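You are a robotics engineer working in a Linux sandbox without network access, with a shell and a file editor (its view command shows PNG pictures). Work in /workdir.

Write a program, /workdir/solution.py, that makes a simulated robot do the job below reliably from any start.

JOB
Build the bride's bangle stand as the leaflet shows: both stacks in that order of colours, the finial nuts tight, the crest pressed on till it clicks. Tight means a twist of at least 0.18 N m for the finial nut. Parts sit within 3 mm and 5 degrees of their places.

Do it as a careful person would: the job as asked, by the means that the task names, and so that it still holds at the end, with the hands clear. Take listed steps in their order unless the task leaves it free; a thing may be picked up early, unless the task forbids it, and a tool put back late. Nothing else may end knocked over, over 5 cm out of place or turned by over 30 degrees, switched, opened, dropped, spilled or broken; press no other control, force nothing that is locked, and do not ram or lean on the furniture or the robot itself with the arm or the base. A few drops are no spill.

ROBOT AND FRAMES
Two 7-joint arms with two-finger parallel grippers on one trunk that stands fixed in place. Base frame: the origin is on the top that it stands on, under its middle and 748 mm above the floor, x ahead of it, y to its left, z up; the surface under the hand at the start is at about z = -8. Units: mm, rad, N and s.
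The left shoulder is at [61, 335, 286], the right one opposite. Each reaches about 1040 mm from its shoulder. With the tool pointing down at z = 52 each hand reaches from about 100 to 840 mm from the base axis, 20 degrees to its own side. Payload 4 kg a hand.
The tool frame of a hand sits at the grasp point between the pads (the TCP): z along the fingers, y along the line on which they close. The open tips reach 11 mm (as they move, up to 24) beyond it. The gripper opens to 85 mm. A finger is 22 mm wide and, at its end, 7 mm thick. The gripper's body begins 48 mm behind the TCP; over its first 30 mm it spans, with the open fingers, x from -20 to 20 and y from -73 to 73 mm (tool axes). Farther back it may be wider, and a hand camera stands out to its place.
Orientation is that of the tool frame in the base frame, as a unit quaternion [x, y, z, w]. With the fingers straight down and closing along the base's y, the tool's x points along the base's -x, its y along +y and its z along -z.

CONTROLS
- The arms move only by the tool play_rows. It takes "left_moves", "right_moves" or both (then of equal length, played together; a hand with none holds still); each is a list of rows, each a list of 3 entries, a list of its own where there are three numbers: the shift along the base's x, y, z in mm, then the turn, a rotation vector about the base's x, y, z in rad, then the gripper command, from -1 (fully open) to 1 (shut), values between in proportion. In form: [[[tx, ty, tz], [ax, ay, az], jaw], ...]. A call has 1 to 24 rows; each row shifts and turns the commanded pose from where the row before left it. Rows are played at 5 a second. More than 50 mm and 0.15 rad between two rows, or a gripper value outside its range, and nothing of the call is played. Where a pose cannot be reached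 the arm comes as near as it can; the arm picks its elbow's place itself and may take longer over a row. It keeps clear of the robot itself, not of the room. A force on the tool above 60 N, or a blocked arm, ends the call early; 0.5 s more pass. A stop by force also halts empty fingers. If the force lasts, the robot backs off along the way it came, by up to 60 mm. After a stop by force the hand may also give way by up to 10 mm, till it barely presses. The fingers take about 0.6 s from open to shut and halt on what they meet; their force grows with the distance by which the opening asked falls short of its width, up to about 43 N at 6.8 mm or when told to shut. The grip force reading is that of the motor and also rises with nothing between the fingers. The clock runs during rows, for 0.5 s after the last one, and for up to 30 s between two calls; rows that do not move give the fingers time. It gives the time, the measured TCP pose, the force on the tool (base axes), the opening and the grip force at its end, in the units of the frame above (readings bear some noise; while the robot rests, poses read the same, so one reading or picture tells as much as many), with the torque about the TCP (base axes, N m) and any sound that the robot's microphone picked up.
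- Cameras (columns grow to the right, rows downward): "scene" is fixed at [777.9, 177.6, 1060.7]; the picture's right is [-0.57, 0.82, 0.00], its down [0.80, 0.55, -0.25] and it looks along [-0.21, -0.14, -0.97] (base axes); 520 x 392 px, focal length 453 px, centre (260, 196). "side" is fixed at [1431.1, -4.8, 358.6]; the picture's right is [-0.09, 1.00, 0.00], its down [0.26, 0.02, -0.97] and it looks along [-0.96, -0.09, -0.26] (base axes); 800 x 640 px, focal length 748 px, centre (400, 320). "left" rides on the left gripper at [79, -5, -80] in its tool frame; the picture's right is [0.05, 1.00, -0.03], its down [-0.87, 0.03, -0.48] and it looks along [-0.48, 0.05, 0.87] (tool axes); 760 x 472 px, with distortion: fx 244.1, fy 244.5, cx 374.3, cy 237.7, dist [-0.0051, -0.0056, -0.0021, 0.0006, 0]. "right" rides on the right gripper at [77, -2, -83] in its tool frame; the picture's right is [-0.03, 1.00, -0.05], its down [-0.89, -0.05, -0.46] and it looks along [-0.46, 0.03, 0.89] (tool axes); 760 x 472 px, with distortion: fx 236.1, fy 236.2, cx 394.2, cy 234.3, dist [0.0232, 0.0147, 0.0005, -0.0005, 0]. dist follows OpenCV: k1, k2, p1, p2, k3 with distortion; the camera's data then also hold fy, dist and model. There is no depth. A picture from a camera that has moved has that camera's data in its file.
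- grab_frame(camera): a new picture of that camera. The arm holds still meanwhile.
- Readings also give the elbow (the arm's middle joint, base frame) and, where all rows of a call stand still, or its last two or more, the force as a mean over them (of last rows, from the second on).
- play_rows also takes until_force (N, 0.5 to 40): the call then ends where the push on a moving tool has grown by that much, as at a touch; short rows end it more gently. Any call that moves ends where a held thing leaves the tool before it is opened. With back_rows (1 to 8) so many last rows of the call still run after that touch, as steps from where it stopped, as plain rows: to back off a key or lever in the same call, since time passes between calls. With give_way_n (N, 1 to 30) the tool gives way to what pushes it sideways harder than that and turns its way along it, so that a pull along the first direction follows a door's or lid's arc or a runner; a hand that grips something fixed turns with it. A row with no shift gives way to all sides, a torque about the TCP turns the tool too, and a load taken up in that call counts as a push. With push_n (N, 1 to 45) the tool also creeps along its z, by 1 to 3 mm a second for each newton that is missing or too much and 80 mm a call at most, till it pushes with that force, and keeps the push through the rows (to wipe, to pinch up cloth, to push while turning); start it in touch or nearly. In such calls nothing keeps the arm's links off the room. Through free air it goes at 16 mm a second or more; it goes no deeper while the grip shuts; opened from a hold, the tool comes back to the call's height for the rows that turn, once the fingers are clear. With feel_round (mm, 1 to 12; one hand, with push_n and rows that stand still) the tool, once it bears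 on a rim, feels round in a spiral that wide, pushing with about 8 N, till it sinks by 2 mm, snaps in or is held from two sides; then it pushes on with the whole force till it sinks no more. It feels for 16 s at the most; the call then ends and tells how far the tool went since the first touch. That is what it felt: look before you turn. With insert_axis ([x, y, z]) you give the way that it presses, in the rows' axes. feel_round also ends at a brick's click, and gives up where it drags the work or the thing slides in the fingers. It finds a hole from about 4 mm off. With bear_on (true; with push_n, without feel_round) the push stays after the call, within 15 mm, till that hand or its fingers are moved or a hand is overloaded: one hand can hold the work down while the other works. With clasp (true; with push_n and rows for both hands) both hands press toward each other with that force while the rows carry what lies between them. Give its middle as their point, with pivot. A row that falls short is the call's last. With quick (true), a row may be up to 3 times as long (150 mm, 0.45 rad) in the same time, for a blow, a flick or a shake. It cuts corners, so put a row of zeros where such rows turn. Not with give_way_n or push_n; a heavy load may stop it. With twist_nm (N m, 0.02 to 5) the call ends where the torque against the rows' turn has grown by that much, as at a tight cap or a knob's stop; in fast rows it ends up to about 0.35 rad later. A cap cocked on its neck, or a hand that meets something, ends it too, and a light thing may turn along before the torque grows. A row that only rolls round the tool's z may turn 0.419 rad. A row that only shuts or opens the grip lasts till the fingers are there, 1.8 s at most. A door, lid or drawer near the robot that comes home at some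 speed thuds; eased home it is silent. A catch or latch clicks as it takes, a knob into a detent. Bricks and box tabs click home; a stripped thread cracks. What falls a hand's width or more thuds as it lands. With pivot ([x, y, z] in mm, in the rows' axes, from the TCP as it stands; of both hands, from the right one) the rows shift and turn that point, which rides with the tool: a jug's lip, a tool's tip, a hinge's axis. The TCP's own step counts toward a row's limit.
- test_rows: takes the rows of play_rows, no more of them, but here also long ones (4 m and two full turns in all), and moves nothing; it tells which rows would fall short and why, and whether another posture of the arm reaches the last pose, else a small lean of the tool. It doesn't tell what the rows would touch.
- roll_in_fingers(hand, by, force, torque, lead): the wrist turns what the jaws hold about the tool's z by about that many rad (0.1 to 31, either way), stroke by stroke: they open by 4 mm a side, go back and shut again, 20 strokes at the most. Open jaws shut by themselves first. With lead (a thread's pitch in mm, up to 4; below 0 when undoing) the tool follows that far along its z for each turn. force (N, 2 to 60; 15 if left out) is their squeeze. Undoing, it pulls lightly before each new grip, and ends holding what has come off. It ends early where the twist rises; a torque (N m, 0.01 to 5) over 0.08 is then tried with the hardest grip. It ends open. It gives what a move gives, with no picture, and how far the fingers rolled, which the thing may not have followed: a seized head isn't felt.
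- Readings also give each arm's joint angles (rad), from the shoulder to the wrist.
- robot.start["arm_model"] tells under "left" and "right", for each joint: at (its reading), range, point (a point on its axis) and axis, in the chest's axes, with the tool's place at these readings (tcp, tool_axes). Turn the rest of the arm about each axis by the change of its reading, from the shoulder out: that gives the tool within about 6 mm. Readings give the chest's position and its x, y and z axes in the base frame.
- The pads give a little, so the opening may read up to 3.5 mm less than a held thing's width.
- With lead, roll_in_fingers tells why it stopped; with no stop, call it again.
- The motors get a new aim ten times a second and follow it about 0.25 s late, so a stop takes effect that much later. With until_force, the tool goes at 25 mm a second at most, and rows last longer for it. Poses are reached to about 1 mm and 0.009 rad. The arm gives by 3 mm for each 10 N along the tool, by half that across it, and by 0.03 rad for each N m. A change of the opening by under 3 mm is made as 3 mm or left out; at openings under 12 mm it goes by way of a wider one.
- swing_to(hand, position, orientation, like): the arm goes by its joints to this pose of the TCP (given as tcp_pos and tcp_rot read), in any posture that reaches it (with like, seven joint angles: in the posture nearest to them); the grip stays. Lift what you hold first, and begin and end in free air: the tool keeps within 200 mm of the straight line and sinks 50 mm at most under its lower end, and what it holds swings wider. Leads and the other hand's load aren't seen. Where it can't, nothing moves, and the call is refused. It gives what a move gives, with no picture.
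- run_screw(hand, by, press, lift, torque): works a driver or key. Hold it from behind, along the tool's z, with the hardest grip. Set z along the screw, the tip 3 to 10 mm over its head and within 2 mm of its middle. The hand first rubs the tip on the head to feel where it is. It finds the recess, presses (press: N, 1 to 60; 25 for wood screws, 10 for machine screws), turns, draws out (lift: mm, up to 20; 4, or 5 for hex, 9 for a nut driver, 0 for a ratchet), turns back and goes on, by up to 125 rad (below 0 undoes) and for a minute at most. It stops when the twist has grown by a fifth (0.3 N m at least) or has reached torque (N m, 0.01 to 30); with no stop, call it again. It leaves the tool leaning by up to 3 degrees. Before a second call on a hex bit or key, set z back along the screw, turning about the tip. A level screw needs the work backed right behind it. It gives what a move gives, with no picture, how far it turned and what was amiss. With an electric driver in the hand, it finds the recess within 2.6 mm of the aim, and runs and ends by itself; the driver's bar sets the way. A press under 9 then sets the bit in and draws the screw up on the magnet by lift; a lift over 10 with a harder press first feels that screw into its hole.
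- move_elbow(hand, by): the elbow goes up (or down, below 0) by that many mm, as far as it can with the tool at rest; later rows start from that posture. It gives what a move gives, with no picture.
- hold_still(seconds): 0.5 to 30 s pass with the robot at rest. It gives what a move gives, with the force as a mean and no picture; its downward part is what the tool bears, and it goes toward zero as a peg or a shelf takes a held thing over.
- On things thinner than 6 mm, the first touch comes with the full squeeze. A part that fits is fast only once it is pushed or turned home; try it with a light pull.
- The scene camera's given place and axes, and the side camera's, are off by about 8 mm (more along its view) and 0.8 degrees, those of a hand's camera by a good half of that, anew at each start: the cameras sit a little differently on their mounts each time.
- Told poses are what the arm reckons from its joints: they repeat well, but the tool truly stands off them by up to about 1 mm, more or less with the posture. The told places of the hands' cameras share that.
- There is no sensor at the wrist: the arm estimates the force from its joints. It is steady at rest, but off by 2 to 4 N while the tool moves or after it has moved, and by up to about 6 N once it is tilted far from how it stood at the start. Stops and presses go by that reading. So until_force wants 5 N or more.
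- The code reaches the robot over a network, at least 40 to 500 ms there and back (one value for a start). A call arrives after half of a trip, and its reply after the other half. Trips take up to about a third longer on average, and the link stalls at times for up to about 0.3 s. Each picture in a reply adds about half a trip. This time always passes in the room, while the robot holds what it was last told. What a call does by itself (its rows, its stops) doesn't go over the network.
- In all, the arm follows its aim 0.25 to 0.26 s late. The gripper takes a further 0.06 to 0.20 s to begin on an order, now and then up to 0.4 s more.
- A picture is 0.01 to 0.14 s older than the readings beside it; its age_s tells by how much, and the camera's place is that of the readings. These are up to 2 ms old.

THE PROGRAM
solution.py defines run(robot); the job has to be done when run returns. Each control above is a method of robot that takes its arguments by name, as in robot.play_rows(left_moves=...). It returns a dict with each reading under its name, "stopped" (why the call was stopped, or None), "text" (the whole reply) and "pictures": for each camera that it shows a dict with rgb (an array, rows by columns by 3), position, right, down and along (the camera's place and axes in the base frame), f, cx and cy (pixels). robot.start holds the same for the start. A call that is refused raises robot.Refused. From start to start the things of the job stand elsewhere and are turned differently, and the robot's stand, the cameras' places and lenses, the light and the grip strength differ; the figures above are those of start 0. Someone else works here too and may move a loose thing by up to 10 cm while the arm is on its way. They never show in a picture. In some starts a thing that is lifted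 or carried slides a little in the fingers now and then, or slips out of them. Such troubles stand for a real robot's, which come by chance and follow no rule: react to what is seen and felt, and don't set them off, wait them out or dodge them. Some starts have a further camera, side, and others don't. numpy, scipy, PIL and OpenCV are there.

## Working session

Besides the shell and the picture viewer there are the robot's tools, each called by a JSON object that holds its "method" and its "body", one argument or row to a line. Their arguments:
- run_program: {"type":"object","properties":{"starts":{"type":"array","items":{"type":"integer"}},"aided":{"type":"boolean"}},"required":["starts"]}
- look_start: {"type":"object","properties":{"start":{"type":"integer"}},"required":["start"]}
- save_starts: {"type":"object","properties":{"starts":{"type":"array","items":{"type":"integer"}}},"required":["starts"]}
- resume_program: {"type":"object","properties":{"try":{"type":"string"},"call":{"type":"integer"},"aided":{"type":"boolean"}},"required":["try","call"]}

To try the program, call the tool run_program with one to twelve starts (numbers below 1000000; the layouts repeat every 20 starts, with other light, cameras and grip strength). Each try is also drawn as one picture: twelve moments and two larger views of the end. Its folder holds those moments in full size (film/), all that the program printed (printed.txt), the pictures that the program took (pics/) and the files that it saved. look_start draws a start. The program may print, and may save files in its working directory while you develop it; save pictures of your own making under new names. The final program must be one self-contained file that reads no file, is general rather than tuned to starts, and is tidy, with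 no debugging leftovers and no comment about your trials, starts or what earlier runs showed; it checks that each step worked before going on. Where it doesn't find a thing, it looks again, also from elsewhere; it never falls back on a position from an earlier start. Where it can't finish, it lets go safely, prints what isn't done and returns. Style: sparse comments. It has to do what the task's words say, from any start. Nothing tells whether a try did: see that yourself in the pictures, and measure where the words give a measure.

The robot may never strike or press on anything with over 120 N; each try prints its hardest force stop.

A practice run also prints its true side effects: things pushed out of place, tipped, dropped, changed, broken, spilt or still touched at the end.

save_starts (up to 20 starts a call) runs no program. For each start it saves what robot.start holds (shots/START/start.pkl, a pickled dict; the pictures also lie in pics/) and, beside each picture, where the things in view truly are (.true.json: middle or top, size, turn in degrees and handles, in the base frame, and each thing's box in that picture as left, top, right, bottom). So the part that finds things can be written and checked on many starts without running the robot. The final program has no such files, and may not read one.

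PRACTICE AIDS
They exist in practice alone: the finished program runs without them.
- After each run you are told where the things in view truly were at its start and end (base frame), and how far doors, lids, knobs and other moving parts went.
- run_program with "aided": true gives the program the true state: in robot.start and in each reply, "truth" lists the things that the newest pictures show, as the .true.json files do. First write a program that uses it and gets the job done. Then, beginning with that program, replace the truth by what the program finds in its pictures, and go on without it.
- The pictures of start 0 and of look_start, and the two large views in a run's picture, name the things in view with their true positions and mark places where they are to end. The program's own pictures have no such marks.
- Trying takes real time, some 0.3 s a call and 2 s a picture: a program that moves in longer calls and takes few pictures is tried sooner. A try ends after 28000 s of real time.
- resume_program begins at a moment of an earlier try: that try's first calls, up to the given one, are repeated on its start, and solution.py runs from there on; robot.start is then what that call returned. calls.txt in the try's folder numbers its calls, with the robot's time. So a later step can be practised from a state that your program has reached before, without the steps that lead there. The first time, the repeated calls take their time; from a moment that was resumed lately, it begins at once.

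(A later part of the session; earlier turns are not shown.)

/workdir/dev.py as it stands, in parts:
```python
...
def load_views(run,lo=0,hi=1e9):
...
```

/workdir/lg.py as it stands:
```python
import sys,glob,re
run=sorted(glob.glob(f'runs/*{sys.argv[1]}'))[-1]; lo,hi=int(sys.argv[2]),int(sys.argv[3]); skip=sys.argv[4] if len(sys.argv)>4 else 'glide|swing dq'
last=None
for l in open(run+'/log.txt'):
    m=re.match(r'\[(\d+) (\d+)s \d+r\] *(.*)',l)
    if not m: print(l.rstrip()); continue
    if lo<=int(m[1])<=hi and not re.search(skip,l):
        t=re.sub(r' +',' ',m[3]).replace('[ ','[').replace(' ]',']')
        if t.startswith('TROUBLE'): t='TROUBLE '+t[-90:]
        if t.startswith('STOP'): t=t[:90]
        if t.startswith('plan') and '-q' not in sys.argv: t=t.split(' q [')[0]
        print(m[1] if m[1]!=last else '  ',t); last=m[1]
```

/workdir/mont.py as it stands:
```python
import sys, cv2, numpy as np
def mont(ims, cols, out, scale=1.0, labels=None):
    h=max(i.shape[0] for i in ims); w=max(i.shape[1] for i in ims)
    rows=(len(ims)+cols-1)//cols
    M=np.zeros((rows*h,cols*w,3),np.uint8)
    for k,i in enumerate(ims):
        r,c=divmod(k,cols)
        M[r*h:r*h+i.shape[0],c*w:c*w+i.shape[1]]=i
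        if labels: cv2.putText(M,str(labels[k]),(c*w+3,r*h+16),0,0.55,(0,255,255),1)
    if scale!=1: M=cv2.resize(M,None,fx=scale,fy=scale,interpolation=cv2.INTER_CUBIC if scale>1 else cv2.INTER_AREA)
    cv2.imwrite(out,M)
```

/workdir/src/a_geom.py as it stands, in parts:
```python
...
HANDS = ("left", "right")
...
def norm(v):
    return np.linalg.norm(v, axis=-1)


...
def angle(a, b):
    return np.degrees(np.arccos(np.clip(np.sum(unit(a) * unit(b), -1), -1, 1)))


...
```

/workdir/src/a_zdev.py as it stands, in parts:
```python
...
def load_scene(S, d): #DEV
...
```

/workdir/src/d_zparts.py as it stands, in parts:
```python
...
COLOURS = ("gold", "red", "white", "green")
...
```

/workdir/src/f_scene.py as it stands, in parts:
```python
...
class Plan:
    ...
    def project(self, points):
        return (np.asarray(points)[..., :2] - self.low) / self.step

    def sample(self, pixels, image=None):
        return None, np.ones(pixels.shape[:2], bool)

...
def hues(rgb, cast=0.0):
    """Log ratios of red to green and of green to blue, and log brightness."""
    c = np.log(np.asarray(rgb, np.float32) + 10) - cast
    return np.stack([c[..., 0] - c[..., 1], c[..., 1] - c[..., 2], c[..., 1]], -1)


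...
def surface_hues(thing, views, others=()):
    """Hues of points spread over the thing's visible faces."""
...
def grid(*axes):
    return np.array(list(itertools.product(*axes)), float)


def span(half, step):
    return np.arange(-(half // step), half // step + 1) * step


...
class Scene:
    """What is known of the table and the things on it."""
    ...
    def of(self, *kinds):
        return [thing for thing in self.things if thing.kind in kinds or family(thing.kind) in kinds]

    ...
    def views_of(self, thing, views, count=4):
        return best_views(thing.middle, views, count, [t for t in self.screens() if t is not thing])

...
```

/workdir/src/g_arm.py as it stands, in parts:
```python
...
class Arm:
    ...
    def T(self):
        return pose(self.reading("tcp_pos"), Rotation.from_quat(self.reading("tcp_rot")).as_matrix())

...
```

{"method": "run_program", "body": {
  "starts": [40,41,44,45,46,47,48,49]
}}

```text
start 40: the program ran to its end; ended at 1591 s after 768 calls; force stops 0; side effects: none; picture: runs/013_start40/film.png
truly, at the start (base frame, mm): bangle stand base middle [459.0, -46.0, 59.0], turned 20.0 degrees; velvet roll middle [709.0, -377.0, 47.0], turned -59.0 degrees; bridal kada middle [376.0, 204.0, 9.0], turned 74.0 degrees; bridal bangle middle [261.0, 343.0, 8.0], turned -10.0 degrees; bridal bangle middle [648.0, -68.0, 6.0], turned 150.0 degrees; bridal bangle middle [295.0, 115.0, 7.0], turned -7.0 degrees; bridal bangle middle [753.0, -297.0, 7.0], turned 137.0 degrees; bridal kada middle [736.0, -104.0, 8.0], turned -168.0 degrees; velvet roll middle [206.0, -21.0, 16.0], turned 128.0 degrees; bridal kada middle [713.0, -207.0, 8.0], turned 39.0 degrees; bridal bangle middle [624.0, -155.0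, 7.0], turned -74.0 degrees; bridal bangle middle [259.0, 199.0, 7.0], turned 61.0 degrees; bridal bangle middle [796.0, -165.0, 6.0], turned -178.0 degrees; bridal bangle middle [317.0, 258.0, 8.0], turned 165.0 degrees; bridal kada middle [177.0, 247.0, 9.0], turned 47.0 degrees; cross bar middle [139.0, 132.0, 14.0], turned 132.0 degrees
truly, at the end (base frame, mm): bangle stand base middle [456.0, -48.0, 59.0], turned 18.0 degrees; velvet roll middle [505.0, -33.0, 58.0], turned -26.0 degrees; bridal kada middle [407.0, -64.0, 91.0], turned 31.0 degrees; bridal bangle middle [504.0, -34.0, 75.0], turned 8.0 degrees; bridal bangle middle [409.0, -65.0, 49.0], turned 150.0 degrees; bridal bangle middle [504.0, -33.0, 62.0], turned -33.0 degrees; bridal bangle middle [504.0, -33.0, 35.0], turned -132.0 degrees; bridal kada middle [408.0, -64.0, 20.0], turned -73.0 degrees; velvet roll middle [408.0, -64.0, 58.0], turned 25.0 degrees; bridal kada middle [503.0, -32.0, 20.0], turned 2.0 degrees; bridal bangle middle [408.0, -65.0, 35.0], turned -53.0 degrees; bridal bangle middle [504.0, -34.0, 49.0], turned 5.0 degrees; bridal bangle middle [407.0, -64.0, 62.0], turned 111.0 degrees; bridal bangle middle [407.0, -64.0, 75.0], turned 137.0 degrees; bridal kada middle [503.0, -33.0, 91.0], turned 5.0 degrees; cross bar middle [456.0, -49.0, 110.0], turned 18.0 degrees
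553 Trouble: the right arm was stopped: stopped in row 13 (right hand): the arm was blocked (
555 NoWay: no clear way for the right arm
The bangle stand is built.

start 41: the program ran to its end; ended at 1540 s after 730 calls; force stops 0; side effects: none; picture: runs/013_start41/film.png
truly, at the start (base frame, mm): bangle stand base middle [446.0, 15.0, 61.0], turned 41.0 degrees; velvet roll middle [470.0, -353.0, 49.0], turned -105.0 degrees; bridal kada middle [558.0, -258.0, 9.0], turned -151.0 degrees; bridal bangle middle [667.0, -299.0, 7.0], turned 1.0 degrees; bridal bangle middle [646.0, -123.0, 7.0], turned 170.0 degrees; bridal bangle middle [495.0, 394.0, 7.0], turned 27.0 degrees; bridal bangle middle [551.0, -344.0, 7.0], turned 155.0 degrees; bridal kada middle [632.0, -208.0, 9.0], turned 10.0 degrees; velvet roll middle [214.0, 316.0, 41.0], turned -121.0 degrees; bridal kada middle [618.0, 453.0, 7.0], turned -103.0 degrees; bridal bangle middle [583.0, 327.0, 8.0], turned 71.0 degrees; bridal bangle middle [532.0, -165.0, 7.0], turned -28.0 degrees; bridal bangle middle [456.0, 314.0, 7.0], turned -21.0 degrees; bridal bangle middle [576.0, 244.0, 8.0], turned 52.0 degrees; bridal kada middle [476.0, 224.0, 9.0], turned -137.0 degrees; cross bar middle [384.0, 344.0, 14.0], turned -80.0 degrees
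truly, at the end (base frame, mm): bangle stand base middle [445.0, 14.0, 61.0], turned 41.0 degrees; velvet roll middle [406.0, -21.0, 60.0], turned -64.0 degrees; bridal kada middle [485.0, 49.0, 20.0], turned -79.0 degrees; bridal bangle middle [485.0, 48.0, 36.0], turned 46.0 degrees; bridal bangle middle [485.0, 49.0, 50.0], turned -162.0 degrees; bridal bangle middle [487.0, 49.0, 64.0], turned -22.0 degrees; bridal bangle middle [406.0, -21.0, 36.0], turned -165.0 degrees; bridal kada middle [406.0, -21.0, 20.0], turned 62.0 degrees; velvet roll middle [486.0, 48.0, 60.0], turned -169.0 degrees; bridal kada middle [485.0, 47.0, 94.0], turned -153.0 degrees; bridal bangle middle [485.0, 48.0, 78.0], turned 36.0 degrees; bridal bangle middle [407.0, -21.0, 50.0], turned -3.0 degrees; bridal bangle middle [406.0, -21.0, 64.0], turned -55.0 degrees; bridal bangle middle [405.0, -19.0, 78.0], turned 21.0 degrees; bridal kada middle [405.0, -20.0, 94.0], turned -172.0 degrees; cross bar middle [445.0, 13.0, 114.0], turned -140.0 degrees
92 NoWay: no clear way for the right arm
The bangle stand is built.

start 44: the program ran to its end; ended at 1895 s after 1347 calls; force stops 0; side effects: none; picture: runs/013_start44/film.png
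truly, at the start (base frame, mm): bangle stand base middle [445.0, 27.0, 58.0], turned -4.0 degrees; velvet roll middle [357.0, -348.0, 46.0], turned 52.0 degrees; bridal kada middle [459.0, -339.0, 8.0], turned 141.0 degrees; bridal bangle middle [619.0, 221.0, 7.0], turned 108.0 degrees; bridal bangle middle [447.0, -232.0, 6.0], turned -84.0 degrees; bridal bangle middle [579.0, -373.0, 6.0], turned 98.0 degrees; bridal bangle middle [513.0, 328.0, 7.0], turned -89.0 degrees; bridal kada middle [521.0, -303.0, 8.0], turned 146.0 degrees; velvet roll middle [376.0, 93.0, 31.0], turned 168.0 degrees; bridal kada middle [685.0, 355.0, 5.0], turned -60.0 degrees; bridal bangle middle [466.0, 164.0, 7.0], turned -172.0 degrees; bridal bangle middle [527.0, -203.0, 6.0], turned -141.0 degrees; bridal bangle middle [456.0, 257.0, 7.0], turned -176.0 degrees; bridal bangle middle [601.0, 123.0, 7.0], turned -73.0 degrees; bridal kada middle [476.0, -414.0, 8.0], turned -65.0 degrees; cross bar middle [390.0, 315.0, 13.0], turned -91.0 degrees
truly, at the end (base frame, mm): bangle stand base middle [445.0, 27.0, 58.0], turned -4.0 degrees; velvet roll middle [394.0, 31.0, 58.0], turned 31.0 degrees; bridal kada middle [459.0, -339.0, 8.0], turned 141.0 degrees; bridal bangle middle [619.0, 221.0, 7.0], turned 108.0 degrees; bridal bangle middle [395.0, 31.0, 17.0], turned -89.0 degrees; bridal bangle middle [579.0, -373.0, 6.0], turned 98.0 degrees; bridal bangle middle [513.0, 328.0, 7.0], turned -89.0 degrees; bridal kada middle [521.0, -303.0, 8.0], turned 146.0 degrees; velvet roll middle [496.0, 23.0, 58.0], turned 165.0 degrees; bridal kada middle [685.0, 355.0, 5.0], turned -60.0 degrees; bridal bangle middle [466.0, 164.0, 7.0], turned -172.0 degrees; bridal bangle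 middle [495.0, 22.0, 17.0], turned -145.0 degrees; bridal bangle middle [456.0, 257.0, 7.0], turned -176.0 degrees; bridal bangle middle [601.0, 123.0, 7.0], turned -73.0 degrees; bridal kada middle [476.0, -414.0, 8.0], turned -65.0 degrees; cross bar middle [390.0, 315.0, 13.0], turned -91.0 degrees
265 Trouble: no loose white bangle is in sight
349 Trouble: no loose white bangle is in sight
432 Trouble: no loose white bangle is in sight
515 Trouble: no loose white bangle is in sight
598 Trouble: no loose white bangle is in sight
680 Trouble: no loose white bangle is in sight
763 Trouble: no loose white bangle is in sight
847 Trouble: no loose white bangle is in sight
931 Trouble: no loose white bangle is in sight
1015 Trouble: no loose white bangle is in sight
1097 Trouble: no loose white bangle is in sight
1180 Trouble: no loose white bangle is in sight
1263 Trouble: no loose white bangle is in sight
1347 Trouble: no loose white bangle is in sight
Stopped because no loose white bangle is in sight. Not done: bangle 2 of stack 1, bangle 2 of stack 2, bangle 3 of stack 1, bangle 3 of stack 2, bangle 4 of stack 1, bangle 4 of stack 2, bangle 5 of stack 1, bangle 5 of stack 2, bangle 6 of stack 1, bangle 6 of stack 2, cross bar, finial nut 1, finial nut 2, crest.

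start 45: the program ran to its end; ended at 1476 s after 1154 calls; force stops 0; side effects: none; picture: runs/013_start45/film.png
truly, at the start (base frame, mm): bangle stand base middle [494.0, 112.0, 64.0], turned 175.0 degrees; velvet roll middle [445.0, -244.0, 52.0], turned -127.0 degrees; bridal kada middle [550.0, -169.0, 12.0], turned -98.0 degrees; bridal bangle middle [666.0, -268.0, 11.0], turned -13.0 degrees; bridal bangle middle [564.0, -255.0, 10.0], turned 1.0 degrees; bridal bangle middle [531.0, -74.0, 10.0], turned -117.0 degrees; bridal bangle middle [653.0, 403.0, 12.0], turned 13.0 degrees; bridal kada middle [639.0, -122.0, 12.0], turned 82.0 degrees; velvet roll middle [330.0, 408.0, 44.0], turned -133.0 degrees; bridal kada middle [684.0, 509.0, 11.0], turned -46.0 degrees; bridal bangle middle [533.0, 311.0, 12.0], turned 114.0 degrees; bridal bangle middle [567.0, 463.0, 11.0], turned 179.0 degrees; bridal bangle middle [615.0, -44.0, 10.0], turned -54.0 degrees; bridal bangle middle [637.0, 233.0, 3.0], turned 162.0 degrees; bridal kada middle [558.0, 384.0, 13.0], turned 141.0 degrees; cross bar middle [447.0, 438.0, 17.0], turned 88.0 degrees
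truly, at the end (base frame, mm): bangle stand base middle [495.0, 113.0, 64.0], turned 174.0 degrees; velvet roll middle [443.0, 117.0, 63.0], turned -110.0 degrees; bridal kada middle [552.0, -170.0, 12.0], turned -98.0 degrees; bridal bangle middle [633.0, 215.0, 3.0], turned -45.0 degrees; bridal bangle middle [565.0, -255.0, 10.0], turned 1.0 degrees; bridal bangle middle [532.0, -75.0, 10.0], turned -116.0 degrees; bridal bangle middle [548.0, 107.0, 86.0], turned -28.0 degrees; bridal kada middle [545.0, 108.0, 24.0], turned 140.0 degrees; velvet roll middle [546.0, 107.0, 63.0], turned 87.0 degrees; bridal kada middle [443.0, 117.0, 24.0], turned -168.0 degrees; bridal bangle middle [548.0, 106.0, 71.0], turned 93.0 degrees; bridal bangle middle [567.0, 463.0, 11.0], turned 179.0 degrees; bridal bangle middle [616.0, -44.0, 10.0], turned -54.0 degrees; bridal bangle middle [548.0, 107.0, 57.0], turned 143.0 degrees; bridal kada middle [547.0, 106.0, 41.0], turned 133.0 degrees; cross bar middle [447.0, 438.0, 17.0], turned 88.0 degrees
126 Slipped: the velvet roll slipped out of the fingers
146 Slipped: the velvet roll slipped out of the fingers
188 Trouble: the velvet roll does not sit in its place
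230 Trouble: the velvet roll does not sit in its place
287 Trouble: the velvet roll does not go into its place
351 Trouble: the gold bangle does not sit in its place
405 Trouble: there is no room to grasp the gold bangle
459 Trouble: the red bangle does not sit in its place
504 Trouble: the red bangle does not sit in its place
580 Trouble: the red bangle does not sit in its place
643 Trouble: the red bangle does not go into its place
698 Trouble: the red bangle does not go into its place
751 Trouble: the red bangle does not go into its place
797 Trouble: the red bangle does not go into its place
849 Trouble: the red bangle does not go into its place
896 Trouble: the red bangle does not go into its place
948 Trouble: the red bangle does not go into its place
994 Trouble: the red bangle does not go into its place
1040 Trouble: the red bangle does not go into its place
1089 Trouble: the red bangle does not go into its place
1139 Trouble: the red bangle does not go into its place
Stopped because the red bangle does not go into its place. Not done: bangle 2 of stack 1, bangle 2 of stack 2, bangle 3 of stack 1, bangle 3 of stack 2, bangle 4 of stack 1, bangle 4 of stack 2, bangle 5 of stack 1, bangle 5 of stack 2, bangle 6 of stack 1, bangle 6 of stack 2, cross bar, finial nut 1, finial nut 2, crest.

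start 46: the program ran to its end; ended at 1263 s after 1191 calls; force stops 0; side effects: none; picture: runs/013_start46/film.png
truly, at the start (base frame, mm): bangle stand base middle [493.0, -43.0, 58.0], turned 85.0 degrees; velvet roll middle [804.0, -364.0, 15.0], turned 48.0 degrees; bridal kada middle [668.0, -132.0, 8.0], turned -152.0 degrees; bridal bangle middle [810.0, -148.0, 7.0], turned 54.0 degrees; bridal bangle middle [679.0, -57.0, 6.0], turned 19.0 degrees; bridal bangle middle [595.0, -101.0, 6.0], turned 56.0 degrees; bridal bangle middle [758.0, -217.0, 7.0], turned 147.0 degrees; bridal kada middle [749.0, -106.0, 8.0], turned 157.0 degrees; velvet roll middle [214.0, -42.0, 15.0], turned -40.0 degrees; bridal kada middle [407.0, 209.0, 9.0], turned 142.0 degrees; bridal bangle middle [259.0, 158.0, 8.0], turned 64.0 degrees; bridal bangle middle [280.0, 262.0, 7.0], turned 133.0 degrees; bridal bangle middle [352.0, 83.0, 7.0], turned 102.0 degrees; bridal bangle middle [461.0, 160.0, 7.0], turned 55.0 degrees; bridal kada middle [219.0, 220.0, 9.0], turned -34.0 degrees; cross bar middle [209.0, 127.0, 14.0], turned -46.0 degrees
truly, at the end (base frame, mm): bangle stand base middle [493.0, -43.0, 58.0], turned 85.0 degrees; velvet roll middle [497.0, 8.0, 58.0], turned 9.0 degrees; bridal kada middle [668.0, -132.0, 8.0], turned -152.0 degrees; bridal bangle middle [810.0, -148.0, 7.0], turned 54.0 degrees; bridal bangle middle [679.0, -57.0, 6.0], turned 19.0 degrees; bridal bangle middle [595.0, -101.0, 6.0], turned 56.0 degrees; bridal bangle middle [758.0, -217.0, 7.0], turned 147.0 degrees; bridal kada middle [749.0, -106.0, 8.0], turned 157.0 degrees; velvet roll middle [489.0, -93.0, 58.0], turned -124.0 degrees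; bridal kada middle [407.0, 209.0, 9.0], turned 142.0 degrees; bridal bangle middle [259.0, 158.0, 8.0], turned 64.0 degrees; bridal bangle middle [280.0, 262.0, 7.0], turned 133.0 degrees; bridal bangle middle [352.0, 83.0, 7.0], turned 102.0 degrees; bridal bangle middle [461.0, 160.0, 7.0], turned 55.0 degrees; bridal kada middle [219.0, 220.0, 9.0], turned -34.0 degrees; cross bar middle [209.0, 127.0, 14.0], turned -46.0 degrees
131 Slipped: the velvet roll slipped out of the fingers
172 Trouble: the gold bangle is not where it was
190 Trouble: the gold bangle is not where it was
281 Trouble: no loose gold bangle is in sight
364 Trouble: no loose gold bangle is in sight
446 Trouble: no loose gold bangle is in sight
529 Trouble: no loose gold bangle is in sight
612 Trouble: no loose gold bangle is in sight
694 Trouble: no loose gold bangle is in sight
776 Trouble: no loose gold bangle is in sight
859 Trouble: no loose gold bangle is in sight
942 Trouble: no loose gold bangle is in sight
1023 Trouble: no loose gold bangle is in sight
1106 Trouble: no loose gold bangle is in sight
1188 Trouble: no loose gold bangle is in sight
Stopped because no loose gold bangle is in sight. Not done: bangle 1 of stack 1, bangle 1 of stack 2, bangle 2 of stack 1, bangle 2 of stack 2, bangle 3 of stack 1, bangle 3 of stack 2, bangle 4 of stack 1, bangle 4 of stack 2, bangle 5 of stack 1, bangle 5 of stack 2, bangle 6 of stack 1, bangle 6 of stack 2, cross bar, finial nut 1, finial nut 2, crest.

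start 47: the program ran to its end; ended at 1342 s after 1234 calls; force stops 0; side effects: none; picture: runs/013_start47/film.png
truly, at the start (base frame, mm): bangle stand base middle [485.0, -97.0, 66.0], turned 107.0 degrees; velvet roll middle [443.0, -493.0, 53.0], turned -165.0 degrees; bridal kada middle [519.0, -399.0, 14.0], turned -135.0 degrees; bridal bangle middle [643.0, 253.0, 13.0], turned -68.0 degrees; bridal bangle middle [547.0, -286.0, 12.0], turned -122.0 degrees; bridal bangle middle [624.0, -301.0, 12.0], turned 180.0 degrees; bridal bangle middle [600.0, -396.0, 12.0], turned -177.0 degrees; bridal kada middle [510.0, -476.0, 14.0], turned -75.0 degrees; velvet roll middle [328.0, 167.0, 46.0], turned -90.0 degrees; bridal kada middle [591.0, -514.0, 14.0], turned 74.0 degrees; bridal bangle middle [493.0, 72.0, 13.0], turned -34.0 degrees; bridal bangle middle [559.0, 260.0, 12.0], turned -38.0 degrees; bridal bangle middle [632.0, 146.0, 12.0], turned -46.0 degrees; bridal bangle middle [626.0, 20.0, 12.0], turned -127.0 degrees; bridal kada middle [562.0, 169.0, 14.0], turned 80.0 degrees; cross bar middle [450.0, 216.0, 19.0], turned -100.0 degrees
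truly, at the end (base frame, mm): bangle stand base middle [485.0, -97.0, 66.0], turned 107.0 degrees; velvet roll middle [469.0, -48.0, 65.0], turned -104.0 degrees; bridal kada middle [500.0, -146.0, 25.0], turned -98.0 degrees; bridal bangle middle [469.0, -47.0, 83.0], turned -112.0 degrees; bridal bangle middle [499.0, -147.0, 55.0], turned -88.0 degrees; bridal bangle middle [468.0, -47.0, 69.0], turned -152.0 degrees; bridal bangle middle [469.0, -47.0, 41.0], turned -138.0 degrees; bridal kada middle [469.0, -46.0, 25.0], turned -25.0 degrees; velvet roll middle [500.0, -147.0, 65.0], turned 35.0 degrees; bridal kada middle [469.0, -47.0, 99.0], turned 151.0 degrees; bridal bangle middle [501.0, -147.0, 41.0], turned -63.0 degrees; bridal bangle middle [470.0, -49.0, 55.0], turned -80.0 degrees; bridal bangle middle [499.0, -146.0, 69.0], turned -72.0 degrees; bridal bangle middle [500.0, -146.0, 83.0], turned -110.0 degrees; bridal kada middle [500.0, -147.0, 99.0], turned 53.0 degrees; cross bar middle [474.0, 173.0, 19.0], turned -111.0 degrees
465 Slipped: the cross bar slipped out of the fingers
560 Trouble: the cross bar is not where it was
610 Trouble: the cross bar is not where it was
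661 Trouble: the cross bar is not where it was
764 Trouble: the cross bar is not where it was
812 Trouble: the cross bar is not where it was
862 Trouble: the cross bar is not where it was
913 Trouble: the cross bar is not where it was
963 Trouble: the cross bar is not where it was
1067 Trouble: the cross bar is not where it was
1117 Trouble: the cross bar is not where it was
1134 Trouble: the cross bar is not where it was
1184 Trouble: the cross bar is not where it was
1231 Trouble: the cross bar is not where it was
Stopped because the cross bar is not where it was. Not done: cross bar, finial nut 1, finial nut 2, crest.

start 48: the program ran to its end; ended at 1740 s after 1516 calls; force stops 0; side effects: none; picture: runs/013_start48/film.png
truly, at the start (base frame, mm): bangle stand base middle [458.0, 48.0, 57.0], turned 26.0 degrees; velvet roll middle [442.0, -258.0, 45.0], turned -3.0 degrees; bridal kada middle [595.0, -189.0, 7.0], turned -168.0 degrees; bridal bangle middle [628.0, -291.0, 6.0], turned 17.0 degrees; bridal bangle middle [664.0, -107.0, 5.0], turned -134.0 degrees; bridal bangle middle [543.0, -137.0, 5.0], turned 86.0 degrees; bridal bangle middle [680.0, -185.0, 6.0], turned -24.0 degrees; bridal kada middle [547.0, -287.0, 7.0], turned 149.0 degrees; velvet roll middle [394.0, 268.0, 45.0], turned 74.0 degrees; bridal kada middle [635.0, 477.0, 7.0], turned -79.0 degrees; bridal bangle middle [539.0, 281.0, 6.0], turned 49.0 degrees; bridal bangle middle [536.0, 439.0, 5.0], turned 74.0 degrees; bridal bangle middle [597.0, 355.0, 5.0], turned -169.0 degrees; bridal bangle middle [612.0, 270.0, 6.0], turned -67.0 degrees; bridal kada middle [485.0, 371.0, 7.0], turned -37.0 degrees; cross bar middle [387.0, 397.0, 11.0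], turned 87.0 degrees
truly, at the end (base frame, mm): bangle stand base middle [458.0, 48.0, 57.0], turned 26.0 degrees; velvet roll middle [504.0, 71.0, 57.0], turned 23.0 degrees; bridal kada middle [412.0, 25.0, 18.0], turned -153.0 degrees; bridal bangle middle [504.0, 72.0, 34.0], turned 45.0 degrees; bridal bangle middle [414.0, 26.0, 47.0], turned -107.0 degrees; bridal bangle middle [505.0, 70.0, 60.0], turned 99.0 degrees; bridal bangle middle [413.0, 26.0, 34.0], turned -1.0 degrees; bridal kada middle [503.0, 72.0, 18.0], turned -106.0 degrees; velvet roll middle [413.0, 26.0, 57.0], turned 40.0 degrees; bridal kada middle [635.0, 477.0, 7.0], turned -79.0 degrees; bridal bangle middle [539.0, 281.0, 6.0], turned 49.0 degrees; bridal bangle middle [503.0, 70.0, 47.0], turned 25.0 degrees; bridal bangle middle [414.0, 26.0, 60.0], turned 141.0 degrees; bridal bangle middle [612.0, 270.0, 6.0], turned -67.0 degrees; bridal kada middle [485.0, 371.0, 7.0], turned -37.0 degrees; cross bar middle [387.0, 397.0, 11.0], turned 87.0 degrees
428 Trouble: no loose white bangle is in sight
512 Trouble: no loose white bangle is in sight
597 Trouble: no loose white bangle is in sight
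680 Trouble: no loose white bangle is in sight
763 Trouble: no loose white bangle is in sight
847 Trouble: no loose white bangle is in sight
930 Trouble: no loose white bangle is in sight
1014 Trouble: no loose white bangle is in sight
1097 Trouble: no loose white bangle is in sight
1178 Trouble: no loose white bangle is in sight
1261 Trouble: no loose white bangle is in sight
1345 Trouble: no loose white bangle is in sight
1428 Trouble: no loose white bangle is in sight
1513 Trouble: no loose white bangle is in sight
Stopped because no loose white bangle is in sight. Not done: bangle 5 of stack 1, bangle 5 of stack 2, bangle 6 of stack 1, bangle 6 of stack 2, cross bar, finial nut 1, finial nut 2, crest.

start 49: the program ran to its end; ended at 1598 s after 843 calls; force stops 0; side effects: none; picture: runs/013_start49/film.png
truly, at the start (base frame, mm): bangle stand base middle [447.0, -22.0, 66.0], turned -160.0 degrees; velvet roll middle [177.0, -184.0, 53.0], turned -90.0 degrees; bridal kada middle [249.0, -196.0, 12.0], turned 63.0 degrees; bridal bangle middle [310.0, -133.0, 11.0], turned 171.0 degrees; bridal bangle middle [392.0, -216.0, 10.0], turned 153.0 degrees; bridal bangle middle [812.0, 114.0, 10.0], turned 145.0 degrees; bridal bangle middle [723.0, 26.0, 11.0], turned 90.0 degrees; bridal kada middle [308.0, -268.0, 12.0], turned -73.0 degrees; velvet roll middle [516.0, 232.0, 32.0], turned 14.0 degrees; bridal kada middle [857.0, 10.0, 12.0], turned -161.0 degrees; bridal bangle middle [679.0, 104.0, 11.0], turned -28.0 degrees; bridal bangle middle [210.0, -278.0, 10.0], turned 75.0 degrees; bridal bangle middle [205.0, -370.0, 10.0], turned -32.0 degrees; bridal bangle middle [643.0, -47.0, 11.0], turned -21.0 degrees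; bridal kada middle [626.0, 30.0, 12.0], turned -83.0 degrees; cross bar middle [707.0, 201.0, 13.0], turned 159.0 degrees
truly, at the end (base frame, mm): bangle stand base middle [446.0, -22.0, 66.0], turned -160.0 degrees; velvet roll middle [497.0, -3.0, 65.0], turned -40.0 degrees; bridal kada middle [395.0, -38.0, 24.0], turned 71.0 degrees; bridal bangle middle [394.0, -40.0, 83.0], turned -155.0 degrees; bridal bangle middle [393.0, -40.0, 55.0], turned 174.0 degrees; bridal bangle middle [395.0, -39.0, 69.0], turned 30.0 degrees; bridal bangle middle [497.0, -3.0, 40.0], turned 20.0 degrees; bridal kada middle [496.0, -4.0, 24.0], turned -24.0 degrees; velvet roll middle [395.0, -40.0, 65.0], turned 9.0 degrees; bridal kada middle [497.0, -3.0, 100.0], turned 68.0 degrees; bridal bangle middle [395.0, -41.0, 40.0], turned -69.0 degrees; bridal bangle middle [496.0, -3.0, 55.0], turned 127.0 degrees; bridal bangle middle [497.0, -3.0, 69.0], turned -42.0 degrees; bridal bangle middle [498.0, -2.0, 83.0], turned -61.0 degrees; bridal kada middle [395.0, -38.0, 100.0], turned -93.0 degrees; cross bar middle [446.0, -22.0, 120.0], turned -161.0 degrees
147 Trouble: there is no room to grasp the gold bangle
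432 Trouble: the gold bangle cannot be grasped
502 Trouble: there is no room to grasp the finial nut
618 Trouble: the left arm was stopped: stopped in row 21 (left hand): the arm was blocked (up
730 Trouble: the fingers did not close on the crest
738 Trouble: the crest cannot be grasped
745 Trouble: the crest cannot be grasped
753 Trouble: the crest cannot be grasped
766 Trouble: there is no room to grasp the crest
775 Trouble: the crest cannot be grasped
782 Trouble: the crest cannot be grasped
789 Trouble: the crest cannot be grasped
796 Trouble: the crest cannot be grasped
804 Trouble: the crest cannot be grasped
817 Trouble: there is no room to grasp the crest
825 Trouble: the crest cannot be grasped
833 Trouble: the crest cannot be grasped
840 Trouble: the crest cannot be grasped
Stopped because the crest cannot be grasped. Not done: crest.
```

```bash
cd /workdir; sort -k2 -n /tmp/mem.txt | tail -2; for s in 40 41 44 45 46 47 48 49; do echo "== $s $(tail -1 runs/013_start$s/log.txt)"; grep -E "icon|leaflet|'roll'" runs/013_start$s/log.txt | sed 's/^\[[^]]*\] *//; s/  */ /g'; done
```

```text
20:01:31 2221 3.76 17
20:01:16 2237 3.69 17
== 40 [768 1590s 4146r] END 0 106.72 346596
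leaflet [ 227.41 -194.76 128.12] [0.54 0.68 0.5 ] 1.0 0.65 181
icon [0.22 0.23] [170. 152. 129.] 318.64
icon [ 0.5 -0.1] [201. 190. 160.] 220.75
icon [0.07 0.09] [222. 209. 177.] 219.95
icon [-0.15 0.14] [172. 155. 133.] 264.25
icon [ 0.39 -0.08] [213. 200. 168.] 281.11
icon [0.24 0.27] [215. 202. 170.] 247.71
['gold', 'red', 'white', 'green', 'red', 'gold'] {'roll': 2, 'ring': 12, 'bar': 1, 'crest': 1, 'holder': 1, 'nut': 2} 1.01
== 41 [730 1540s 3355r] END 0 72.11 345240
leaflet [197.12 12.21 127.82] [0.86 0.12 0.5 ] 1.0 0.54 33
icon [0.24 0.39] [233. 234. 217.] 220.06
icon [ 0.58 -0.02] [236. 237. 221.] 219.9
icon [0.07 0.1 ] [245. 246. 229.] 219.07
icon [-0.18 0.13] [233. 233. 217.] 308.06
icon [ 0.45 -0.02] [233. 233. 218.] 277.96
icon [0.21 0.37] [232. 233. 216.] 269.19
['gold', 'red', 'white', 'green', 'red', 'gold'] {'roll': 2, 'ring': 12, 'bar': 1, 'crest': 0, 'holder': 1, 'nut': 2} 1.04
== 44 [1347 1895s 1348r] END 14 88.11 371656
leaflet [212.8 38.53 128.69] [ 0.85 -0.16 0.5 ] 1.0 0.66 78
icon [0.15 0.19] [170. 150. 141.] 355.66
icon [ 0.21 -0.04] [169. 150. 141.] 328.13
icon [0.03 0.08] [169. 150. 142.] 345.28
icon [-0.24 0.19] [170. 150. 142.] 309.36
icon [ 0.35 -0.1 ] [152. 135. 124.] 219.66
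icon [0.17 0.23] [178. 157. 148.] 211.73
['white', 'white', 'white', 'green', 'red', 'gold'] {'roll': 2, 'ring': 12, 'bar': 1, 'crest': 1, 'holder': 1, 'nut': 2} 1.01
== 45 [1154 1476s 1559r] END 14 105.05 347064
leaflet [214.88 14.28 131.5 ] [0.85 0.15 0.5 ] 1.0 0.57 30
icon [0.21 0.36] [214. 183. 147.] 219.18
icon [ 0.65 -0.15] [235. 210. 172.] 221.39
icon [0.07 0.12] [231. 207. 170.] 220.65
icon [-0.2 0.25] [230. 204. 168.] 321.71
icon [ 0.53 -0.07] [234. 209. 173.] 280.8
icon [0.25 0.37] [233. 208. 171.] 258.78
['gold', 'red', 'white', 'green', 'red', 'gold'] {'roll': 2, 'ring': 12, 'bar': 1, 'crest': 0, 'holder': 1, 'nut': 2} 1.03
== 46 [1191 1263s 999r] END 16 83.54 340792
leaflet [ 237.56 -229.55 128.51] [0.55 0.67 0.5 ] 1.01 0.61 130
icon [0.17 0.23] [228. 192. 183.] 304.28
icon [ 0.37 -0.07] [205. 198. 197.] 220.57
icon [0.03 0.06] [227. 219. 218.] 220.4
icon [-0.09 0.04] [239. 203. 194.] 266.95
icon [ 0.25 -0.05] [234. 198. 190.] 286.43
icon [0.17 0.24] [213. 207. 207.] 263.05
['gold', 'red', 'white', 'white', 'red', 'gold'] {'roll': 2, 'ring': 11, 'bar': 1, 'crest': 0, 'holder': 1, 'nut': 2} 1.0
== 47 [1234 1342s 1146r] END 4 107.85 340844
leaflet [192.13 -13.43 133.13] [ 0.86 -0.08 0.5 ] 1.0 0.59 52
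icon [0.19 0.31] [174. 176. 146.] 220.0
icon [ 0.48 -0.05] [177. 179. 148.] 236.67
icon [0. 0.08] [164. 163. 134.] 344.28
icon [-0.18 0.11] [167. 167. 139.] 303.61
icon [ 0.28 -0. ] [173. 174. 144.] 271.77
icon [0.16 0.3 ] [175. 176. 146.] 261.56
['gold', 'red', 'white', 'green', 'red', 'gold'] {'roll': 2, 'ring': 12, 'bar': 1, 'crest': 1, 'holder': 1, 'nut': 2} 1.04
== 48 [1516 1740s 1367r] END 8 93.21 340604
leaflet [194.19 23.63 127.69] [0.87 0.04 0.5 ] 1.0 0.5 30
icon [0.19 0.24] [222. 200. 187.] 219.74
icon [ 0.38 -0.06] [220. 198. 185.] 249.5
icon [0.02 0.05] [195. 174. 163.] 219.3
icon [-0.11 0.04] [211. 188. 176.] 283.96
icon [ 0.21 -0.05] [217. 194. 181.] 262.23
icon [0.16 0.22] [213. 189. 177.] 263.99
['gold', 'red', 'white', 'green', 'white', 'gold'] {'roll': 2, 'ring': 12, 'bar': 1, 'crest': 1, 'holder': 1, 'nut': 2} 1.01
== 49 [843 1598s 2987r] END 1 243.18 380896
leaflet [344.05 257.61 130.76] [ 0.47 -0.72 0.5 ] 1.0 0.73 211
icon [0.18 0.29] [176. 148. 133.] 203.0
icon [ 0.46 -0.05] [174. 146. 131.] 206.68
icon [0.05 0.1 ] [177. 150. 134.] 215.79
icon [-0.24 0.18] [180. 152. 137.] 306.68
icon [ 0.46 -0.06] [177. 149. 134.] 264.45
icon [0.19 0.29] [170. 143. 128.] 242.04
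['gold', 'red', 'white', 'green', 'red', 'gold'] {'roll': 2, 'ring': 12, 'bar': 1, 'crest': 1, 'holder': 1, 'nut': 2} 1.07
```

```bash
cd /workdir && python3 lg.py 013_start46 165 192 | head -40; python3 lg.py 013_start46 0 85 | grep -E "seen (gold|white|red|green)" | head -20
```

```text
167 sits 0.57 [0.27 0.26 -0.8] 1.19
   seen roll [497.93 7.6 57.63] [0.02 -0.01 1.] q 0.57 foot 18.45 [0.15 -0.33 3.75] 0.0 1
   == checkpoint 2
   == bangle 1 of stack 1
172 seen gold [407.5 209.64 9.14] [-0. -0. 1.] q 0.71 foot 9.2 [0.21 0.28 4.2] 0.13 2
   seen red [460.95 160.8 6.69] [0.23 -0.18 0.96] q 0.71 foot 0.58 [0.65 -0.14 3.99] 0.82 2
   seen white [408.25 209.78 10.35] [0. 0. 1.] q 0.66 foot 12.22 [0.21 0.28 4.2] 0.13 2
   seen green [351.98 82.24 6.92] [-0. 0. 1.] q 0.74 foot 8.8 [-0.52 0.4 4.54] 0.95 2
   seen white [408.25 209.78 10.35] [0. 0. 1.] q 0.66 foot 12.22 [0.21 0.28 4.2] 0.13 2
   seen red [451.53 162.75 5.67] [0. 0. 1.] q 0.44 foot 7.24 [0.11 -0.09 4.04] 0.3 2
   seen white [404.94 210.11 11.85] [0. -0. 1.] q 0.63 foot 13.72 [0.21 0.28 4.08] 0.12 2
   TROUBLE AMES[kind]} is not where it was") <run_path>.Trouble: the gold bangle is not where it was 
185 seen white [407.6 209.25 10.66] [0. 0. 1.] q 0.74 foot 12.53 [0.19 0.34 4.45] 0.22 4
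   seen white [279.69 262.15 7.99] [-0. 0. 1.] q 0.85 foot 9.87 [-0.03 0.02 5.15] 0.7 3
   seen red [259.8 158.74 8.46] [0. 0. 1.] q 0.78 foot 10.03 [0.72 -0.21 4.04] 0.86 3
   seen green [351.98 82.53 7.32] [-0. -0. 1.] q 0.75 foot 9.19 [-0.37 0.29 4.58] 0.93 4
   seen gold [218.79 219.93 8.79] [0. -0. 1.] q 0.75 foot 8.86 [0.18 0.34 4.42] 0.23 3
   sought gold [407.5 209.64 1.5] not found
190 seen red [259.32 158.32 8.02] [0. -0. 1.] q 0.71 foot 9.6 [0.72 -0.2 3.87] 0.81 2
   seen white [280.18 262.79 6.94] [-0. 0. 1.] q 0.76 foot 8.82 [0.01 0.04 4.92] 0.57 2
   seen gold [219.28 219.87 9.03] [-0. 0. 1.] q 0.74 foot 9.1 [0.2 0.35 4.29] 0.16 2
   seen bar [208.78 126.68 13.1] [-0. -0. 1.] q 0.71 foot 16.88 [0.16 0.14 4.71] 0.42 2
   seen gold [219.28 219.87 9.03] [-0. 0. 1.] q 0.74 foot 9.1 [0.2 0.35 4.29] 0.16 2
   seen white [280.18 262.79 6.94] [-0. 0. 1.] q 0.76 foot 8.82 [0.01 0.04 4.92] 0.58 2
   seen red [259.32 158.32 8.02] [0. -0. 1.] q 0.71 foot 9.6 [0.72 -0.2 3.87] 0.82 2
   seen gold [219.28 219.87 9.03] [-0. 0. 1.] q 0.74 foot 9.1 [0.2 0.35 4.29] 0.16 2
   TROUBLE AMES[kind]} is not where it was") <run_path>.Trouble: the gold bangle is not where it was 
   seen white [678.62 -56.8 7.01] [-0. 0. 1.] q 0.83 foot 8.89 [-0.02 0.03 4.99] 0.65 4
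   seen white [279.59 262.34 6.56] [-0. 0. 1.] q 0.82 foot 8.43 [-0.01 0.02 5.15] 0.69 2
   seen red [757.23 -216.69 6.13] [0. 0. 1.] q 0.81 foot 7.7 [0.85 -0.25 4.07] 0.87 2
   seen red [259.48 158.41 7.31] [-0. -0. 1.] q 0.83 foot 8.89 [0.87 -0.24 3.9] 0.92 4
   seen red [809.79 -148.15 6.65] [-0. 0. 1.] q 0.82 foot 8.22 [0.84 -0.23 4.01] 0.9 3
   seen white [667.58 -132.62 9.67] [0. -0. 1.] q 0.78 foot 11.54 [0.18 0.32 4.56] 0.25 4
   seen gold [407.48 209.38 8.25] [0. 0. 1.] q 0.79 foot 8.32 [0.25 0.37 4.24] 0.29 4
   seen green [594.61 -100.54 6.17] [0. 0. 1.] q 0.74 foot 8.04 [-0.28 0.28 4.7] 0.84 4
   seen green [352.05 82.7 6.58] [0. -0. 1.] q 0.76 foot 8.45 [-0.43 0.33 4.63] 0.97 4
   seen red [460.86 160.53 6.05] [0.22 -0.19 0.96] q 0.78 foot -0.0 [0.87 -0.19 3.9] 0.96 4
   seen white [748.1 -106.94 9.78] [0.02 0.05 1.] q 0.71 foot 10.18 [0.22 0.31 4.36] 0.14 4
   seen gold [219.28 219.81 8.62] [-0. 0. 1.] q 0.79 foot 8.69 [0.25 0.39 4.29] 0.42 4
   seen gold [224.28 225.12 9.52] [0. 0. 1.] q 0.41 foot 9.59 [0.15 0.13 4.02] 0.15 4
   seen white [406.61 221.16 1.03] [0. 0. 1.] q 0.47 foot 2.9 [0.02 -0.02 4.24] 0.12 4
```

```bash
cd /workdir && cat >> dev.py <<'EOF'
def ck(run,k=0):
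    f=sorted(glob.glob(f'/workdir/runs/{run}/ck_{k}_*.pkl'))[0]; d=pickle.load(open(f,'rb'))
    return load_scene(Scene([(60,330),(60,-330)]),d['scene']),d
def R_(s): return os.path.basename(sorted(glob.glob(f'/workdir/runs/*{s}'))[-1])
EOF
cat > t16.py <<'EOF'
from dev import *
import dev
out={}
for run in sorted(os.path.basename(r) for r in glob.glob('runs/01[23]_*')):
    S,d=ck(run); V=list(load_views(run,0,d['call']).values())
    for hand in HANDS:
        vs=[v for v in V if v.rec['hand']==hand]
        axes=S.leaflet.T[:3,:3].T; P=S.leaflet.p+grid(span(200,10),span(140,10),[0])@axes
        c=np.concatenate([(lambda a,b:a[b])(*v.sample(v.project(P)[None])) for v in vs if angle(v.eye-S.leaflet.p,axes[2])<70]); h=hues(c,vs[0].cast); paper=np.median(h[h[:,2]>np.median(h[:,2])],0)
        rows=[]
        for t in S.of('ring','roll','nut','bar','crest','holder'):
            w=[v for v in S.views_of(t,vs) if norm(v.eye-t.p)<420]
            if w:
                h=surface_hues(t,w,S.things); rows.append((t.kind,np.median(h,0))); out.setdefault((run,hand),[]).append((t.kind,t.p,h,paper))
        f=lambda a:'(%.2f %.2f %.1f)'%tuple(a)
        print(run[-2:],hand[0],'paper',f(paper),*[k[:2]+f(np.median([r[1] for r in rows if r[0]==k],0)) for k in COLOURS+('roll','nut','bar') if any(r[0]==k for r in rows)])
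pickle.dump(out,open('v/hues.pkl','wb'))
EOF
python3 t16.py | sed 's/0\././g'
```

```text
42 l paper (.03 -.01 5.5) re(1.02 -.30 4.1) wh(.08 .08 5.4) gr(-.46 .42 4.8) ro(.20 -.37 4.1) nu(.29 .32 4.3) ba(.38 .21 4.5)
42 r paper (.00 .00 5.5) go(.24 .53 4.7) re(.84 -.12 4.2) wh(.19 .41 4.6) gr(-.39 .32 4.7) ro(.16 -.31 4.2) nu(.24 .45 4.7)
43 l paper (-.01 .04 5.5) go(.30 .52 4.5) re(.87 -.12 4.2) wh(.01 .10 5.3) gr(-.57 .41 4.8) ro(.13 -.33 3.9) nu(.29 .41 4.6) ba(.25 .30 4.6)
43 r paper (-.01 .01 5.4) go(.27 .50 4.4) re(.78 -.14 4.3) wh(.04 .07 5.2) ro(.20 -.33 4.0) nu(.28 .30 4.4)
40 l paper (-.04 .00 5.3) go(.29 .65 4.6) re(.83 -.09 4.2) wh(-.03 .07 5.4) gr(-.57 .39 4.9) ro(.22 -.40 4.0) nu(.30 .57 4.7) ba(.33 .30 4.6)
40 r paper (-.02 -.00 5.3) go(.23 .55 4.5) re(.84 -.15 4.2) wh(.01 .06 5.2) gr(-.58 .41 4.8) ro(.20 -.36 3.9) nu(.30 .61 4.5)
41 l paper (-.04 -.01 5.4) go(.30 .56 4.4) re(.95 -.14 4.0) wh(.01 .07 5.2) gr(-.64 .46 4.8) ro(.23 -.34 3.9) nu(.30 .74 4.4) ba(.29 .21 4.5)
41 r paper (-.03 -.02 5.2) go(.24 .54 4.5) re(.95 -.12 4.0) wh(-.01 .06 5.3) gr(-.40 .30 4.7) ro(.19 -.36 4.0) nu(.28 .69 4.4)
44 l paper (.00 -.03 5.3) go(.21 .40 4.4) re(.78 -.13 4.2) wh(.03 .06 5.2) gr(-.57 .38 4.8) ro(.17 -.37 4.0) nu(.21 .29 4.5) ba(.24 .15 4.6)
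44 r paper (-.00 -.02 5.5) go(.20 .63 4.6) re(.85 .02 4.2) wh(.04 .10 5.3) gr(-.52 .33 4.7) ro(.18 -.36 3.9) nu(.23 .43 4.6)
45 l paper (-.02 .02 5.3) go(.27 .74 4.5) re(.91 -.23 4.0) wh(.02 .06 5.2) gr(-.38 .27 4.4) ro(.20 -.37 3.8) nu(.15 .30 4.6) ba(.29 .30 4.4)
45 r paper (.02 .00 5.4) go(.25 .46 4.5) re(.62 -.11 4.3) wh(.03 .04 5.2) gr(-.38 .30 4.7) ro(.15 -.33 3.9) nu(.20 .45 4.6)
46 l paper (-.02 -.04 5.3) go(.25 .38 4.3) re(.87 -.21 3.9) wh(.01 .02 5.1) gr(-.43 .36 4.6) ro(.23 -.43 3.9) nu(.23 .44 4.4) ba(.27 .28 4.4)
46 r paper (-.05 -.03 5.3) go(.15 .22 4.2) re(.73 -.20 4.1) wh(.08 .17 4.8) gr(-.35 .30 4.6) nu(.21 .40 4.5)
47 l paper (.00 .02 5.5) go(.23 .54 4.6) re(.83 -.03 4.2) wh(.03 .09 5.4) gr(-.45 .29 4.8) ro(.18 -.33 4.1) nu(.30 .72 4.6) ba(.30 .32 4.6)
47 r paper (.02 .02 5.5) go(.25 .60 4.6) re(.85 -.03 4.2) wh(.05 .11 5.4) gr(-.47 .39 4.8) ro(.20 -.34 4.1) nu(.32 .72 4.6)
48 l paper (-.01 .02 5.4) go(.26 .43 4.5) re(.79 -.13 4.2) wh(.03 .08 5.2) gr(-.50 .39 4.8) ro(.16 -.31 3.9) ba(.27 .29 4.5)
48 r paper (-.01 .02 5.4) go(.20 .43 4.9) re(.77 -.10 4.1) wh(.03 .09 5.3) gr(-.51 .35 4.8) ro(.15 -.27 3.9) nu(.33 .43 4.5)
49 l paper (-.02 -.01 5.4) go(.30 .41 4.5) re(.86 -.17 4.1) wh(.14 .24 4.9) gr(-.59 .39 4.7) ro(.14 -.38 4.0) nu(.40 .50 4.6) ba(.25 .19 4.5)
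49 r paper (-.03 -.00 5.4) go(.22 .40 4.7) re(.79 -.13 4.2) wh(.02 .07 5.1) gr(-.45 .36 4.5) ro(.12 -.33 4.0) nu(.31 .42 4.5)
```

```bash
cd /workdir && cat > t17.py <<'EOF'
from dev import *
D=pickle.load(open('v/hues.pkl','rb'))
def cn(h):
    warm, yellow = h[:, 0], h[:, 1]
    red = (warm > 0.3) & (warm > yellow + 0.2)
    green = (warm < -0.12) & (yellow > 0.05)
    gold = (yellow > 0.2) & (warm > 0.08) & ~red
    white = ~(red | green | gold) & (h[:, 2] > 4.7)
    return np.sum([gold, red, white, green], 1) / max(len(h), 1)
R={}
for k,v in D.items():
    for kind,p,h,paper in v:
        if kind in COLOURS and len(h)>30:
            s=cn(h); R.setdefault(COLOURS[s.argmax()],[]).append(s)
            if COLOURS[s.argmax()]!=kind or s.max()<.6: print(k,kind,p,s,np.median(h,0))
for k,v in R.items(): print(k,len(v),np.min(v,0),np.median(v,0),np.max(v,0))
EOF
python3 t17.py; grep -h -A1 " sits" runs/01[23]*/log.txt | grep -E "seen (gold|white)" | sed 's/  */ /g; s/\[ /[/g' | awk '{print $5, $(NF-4),$(NF-3),$(NF-2),$(NF-1)}' | sort | awk '{printf "%s %s %s %s %s; ", $1,$2,$3,$4,$5}'
```

```text
('012_start42', 'left') white [496.33 108.73  10.83] [0.48 0.01 0.51 0.  ] [0.08 0.42 5.53]
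('012_start42', 'right') white [496.33 108.73  10.83] [0.91 0.   0.09 0.  ] [0.19 0.41 4.64]
('013_start45', 'left') red [536.96 318.95  16.26] [0.   0.54 0.02 0.  ] [ 0.38 -0.15  3.97]
('013_start45', 'right') gold [559.17 384.62  11.6 ] [0.27 0.   0.19 0.  ] [0.07 0.05 4.5 ]
('013_start45', 'right') red [536.96 318.95  16.26] [0.06 0.26 0.1  0.  ] [ 0.06 -0.09  4.48]
('013_start46', 'left') white [ 667.58 -132.62    9.67] [0.91 0.01 0.02 0.  ] [0.3  0.41 4.27]
('013_start46', 'right') gold [407.48 209.38   8.25] [0.5  0.05 0.11 0.  ] [0.15 0.22 4.24]
('013_start46', 'right') white [ 667.58 -132.62    9.67] [0.79 0.   0.13 0.07] [0.18 0.32 4.56]
('013_start49', 'left') white [625.97  28.94  13.94] [0.73 0.01 0.24 0.01] [0.23 0.37 4.61]
('013_start49', 'right') white [625.97  28.94  13.94] [0.78 0.03 0.07 0.  ] [0.24 0.36 4.37]
white 30 [0.   0.   0.51 0.  ] [0.   0.   0.95 0.  ] [0.48 0.01 1.   0.  ]
red 59 [0.   0.26 0.   0.  ] [0.   0.95 0.04 0.  ] [0.06 1.   0.12 0.  ]
green 28 [0.  0.  0.  0.7] [0.   0.   0.02 0.97] [0.14 0.   0.13 1.  ]
gold 52 [0.27 0.   0.   0.  ] [0.89 0.01 0.05 0.  ] [1.   0.05 0.31 0.07]
gold 0.35 4.1 ] 0.38; gold 0.42 4.4 ] 0.44; gold 0.56 4.3 ] 0.75; gold 0.61 4.5 ] 0.76; gold 0.7 4.8 ] 0.86; gold [0.21 0.35 4.35] 0.3; gold [0.21 0.4 4.49] 0.46; gold [0.25 0.58 4.41] 0.74; gold [0.25 0.66 4.92] 0.8; gold [0.26 0.33 4.27] 0.28; gold [0.26 0.6 4.53] 0.79; gold [0.28 0.42 4.34] 0.52; gold [0.29 0.35 4.12] 0.34; gold [0.3 0.34 4.16] 0.31; gold [0.3 0.43 4.18] 0.48; gold [0.3 0.62 4.32] 0.79; gold [0.32 0.46 4.51] 0.59; gold [0.32 0.57 4.46] 0.6; gold [0.32 0.61 4.15] 0.63; gold [0.33 0.49 4.33] 0.61; gold [0.33 0.53 4.32] 0.79; gold [0.33 0.56 4.45] 0.73; gold [0.33 0.64 4.44] 0.82; gold [0.33 0.66 4.43] 0.78; gold [0.34 0.45 4.38] 0.64; gold [0.34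 0.48 4.43] 0.64; gold [0.34 0.55 4.36] 0.66; gold [0.35 0.53 4.66] 0.68; gold [0.36 0.57 4.17] 0.64; gold [0.36 0.69 4.51] 0.83; gold [0.44 0.53 3.94] 0.65; gold [0.46 0.62 3.97] 0.77; gold [0.46 0.64 4.02] 0.78; white [0.02 0.07 5.33] 0.69; white [0.03 0.08 5.17] 0.68; white [0.03 0.09 5.18] 0.68; white [0.03 0.1 5.15] 0.7; white [0.03 0.11 5.13] 0.7; white [0.04 0.1 5.28] 0.69; white [0.04 0.11 5.35] 0.7; white [0.04 0.12 4.91] 0.64; white [0.05 0.09 5.16] 0.69; white [0.05 0.1 5.16] 0.7; white [0.05 0.12 5.16] 0.7; white [0.06 0.09 5.41] 0.7; white [0.06 0.13 5.02] 0.7; white [0.08 0.15 5.22] 0.66; white [0.09 0.15 4.81] 0.66; white [0.16 0.11 4.81] 0.67; 
```

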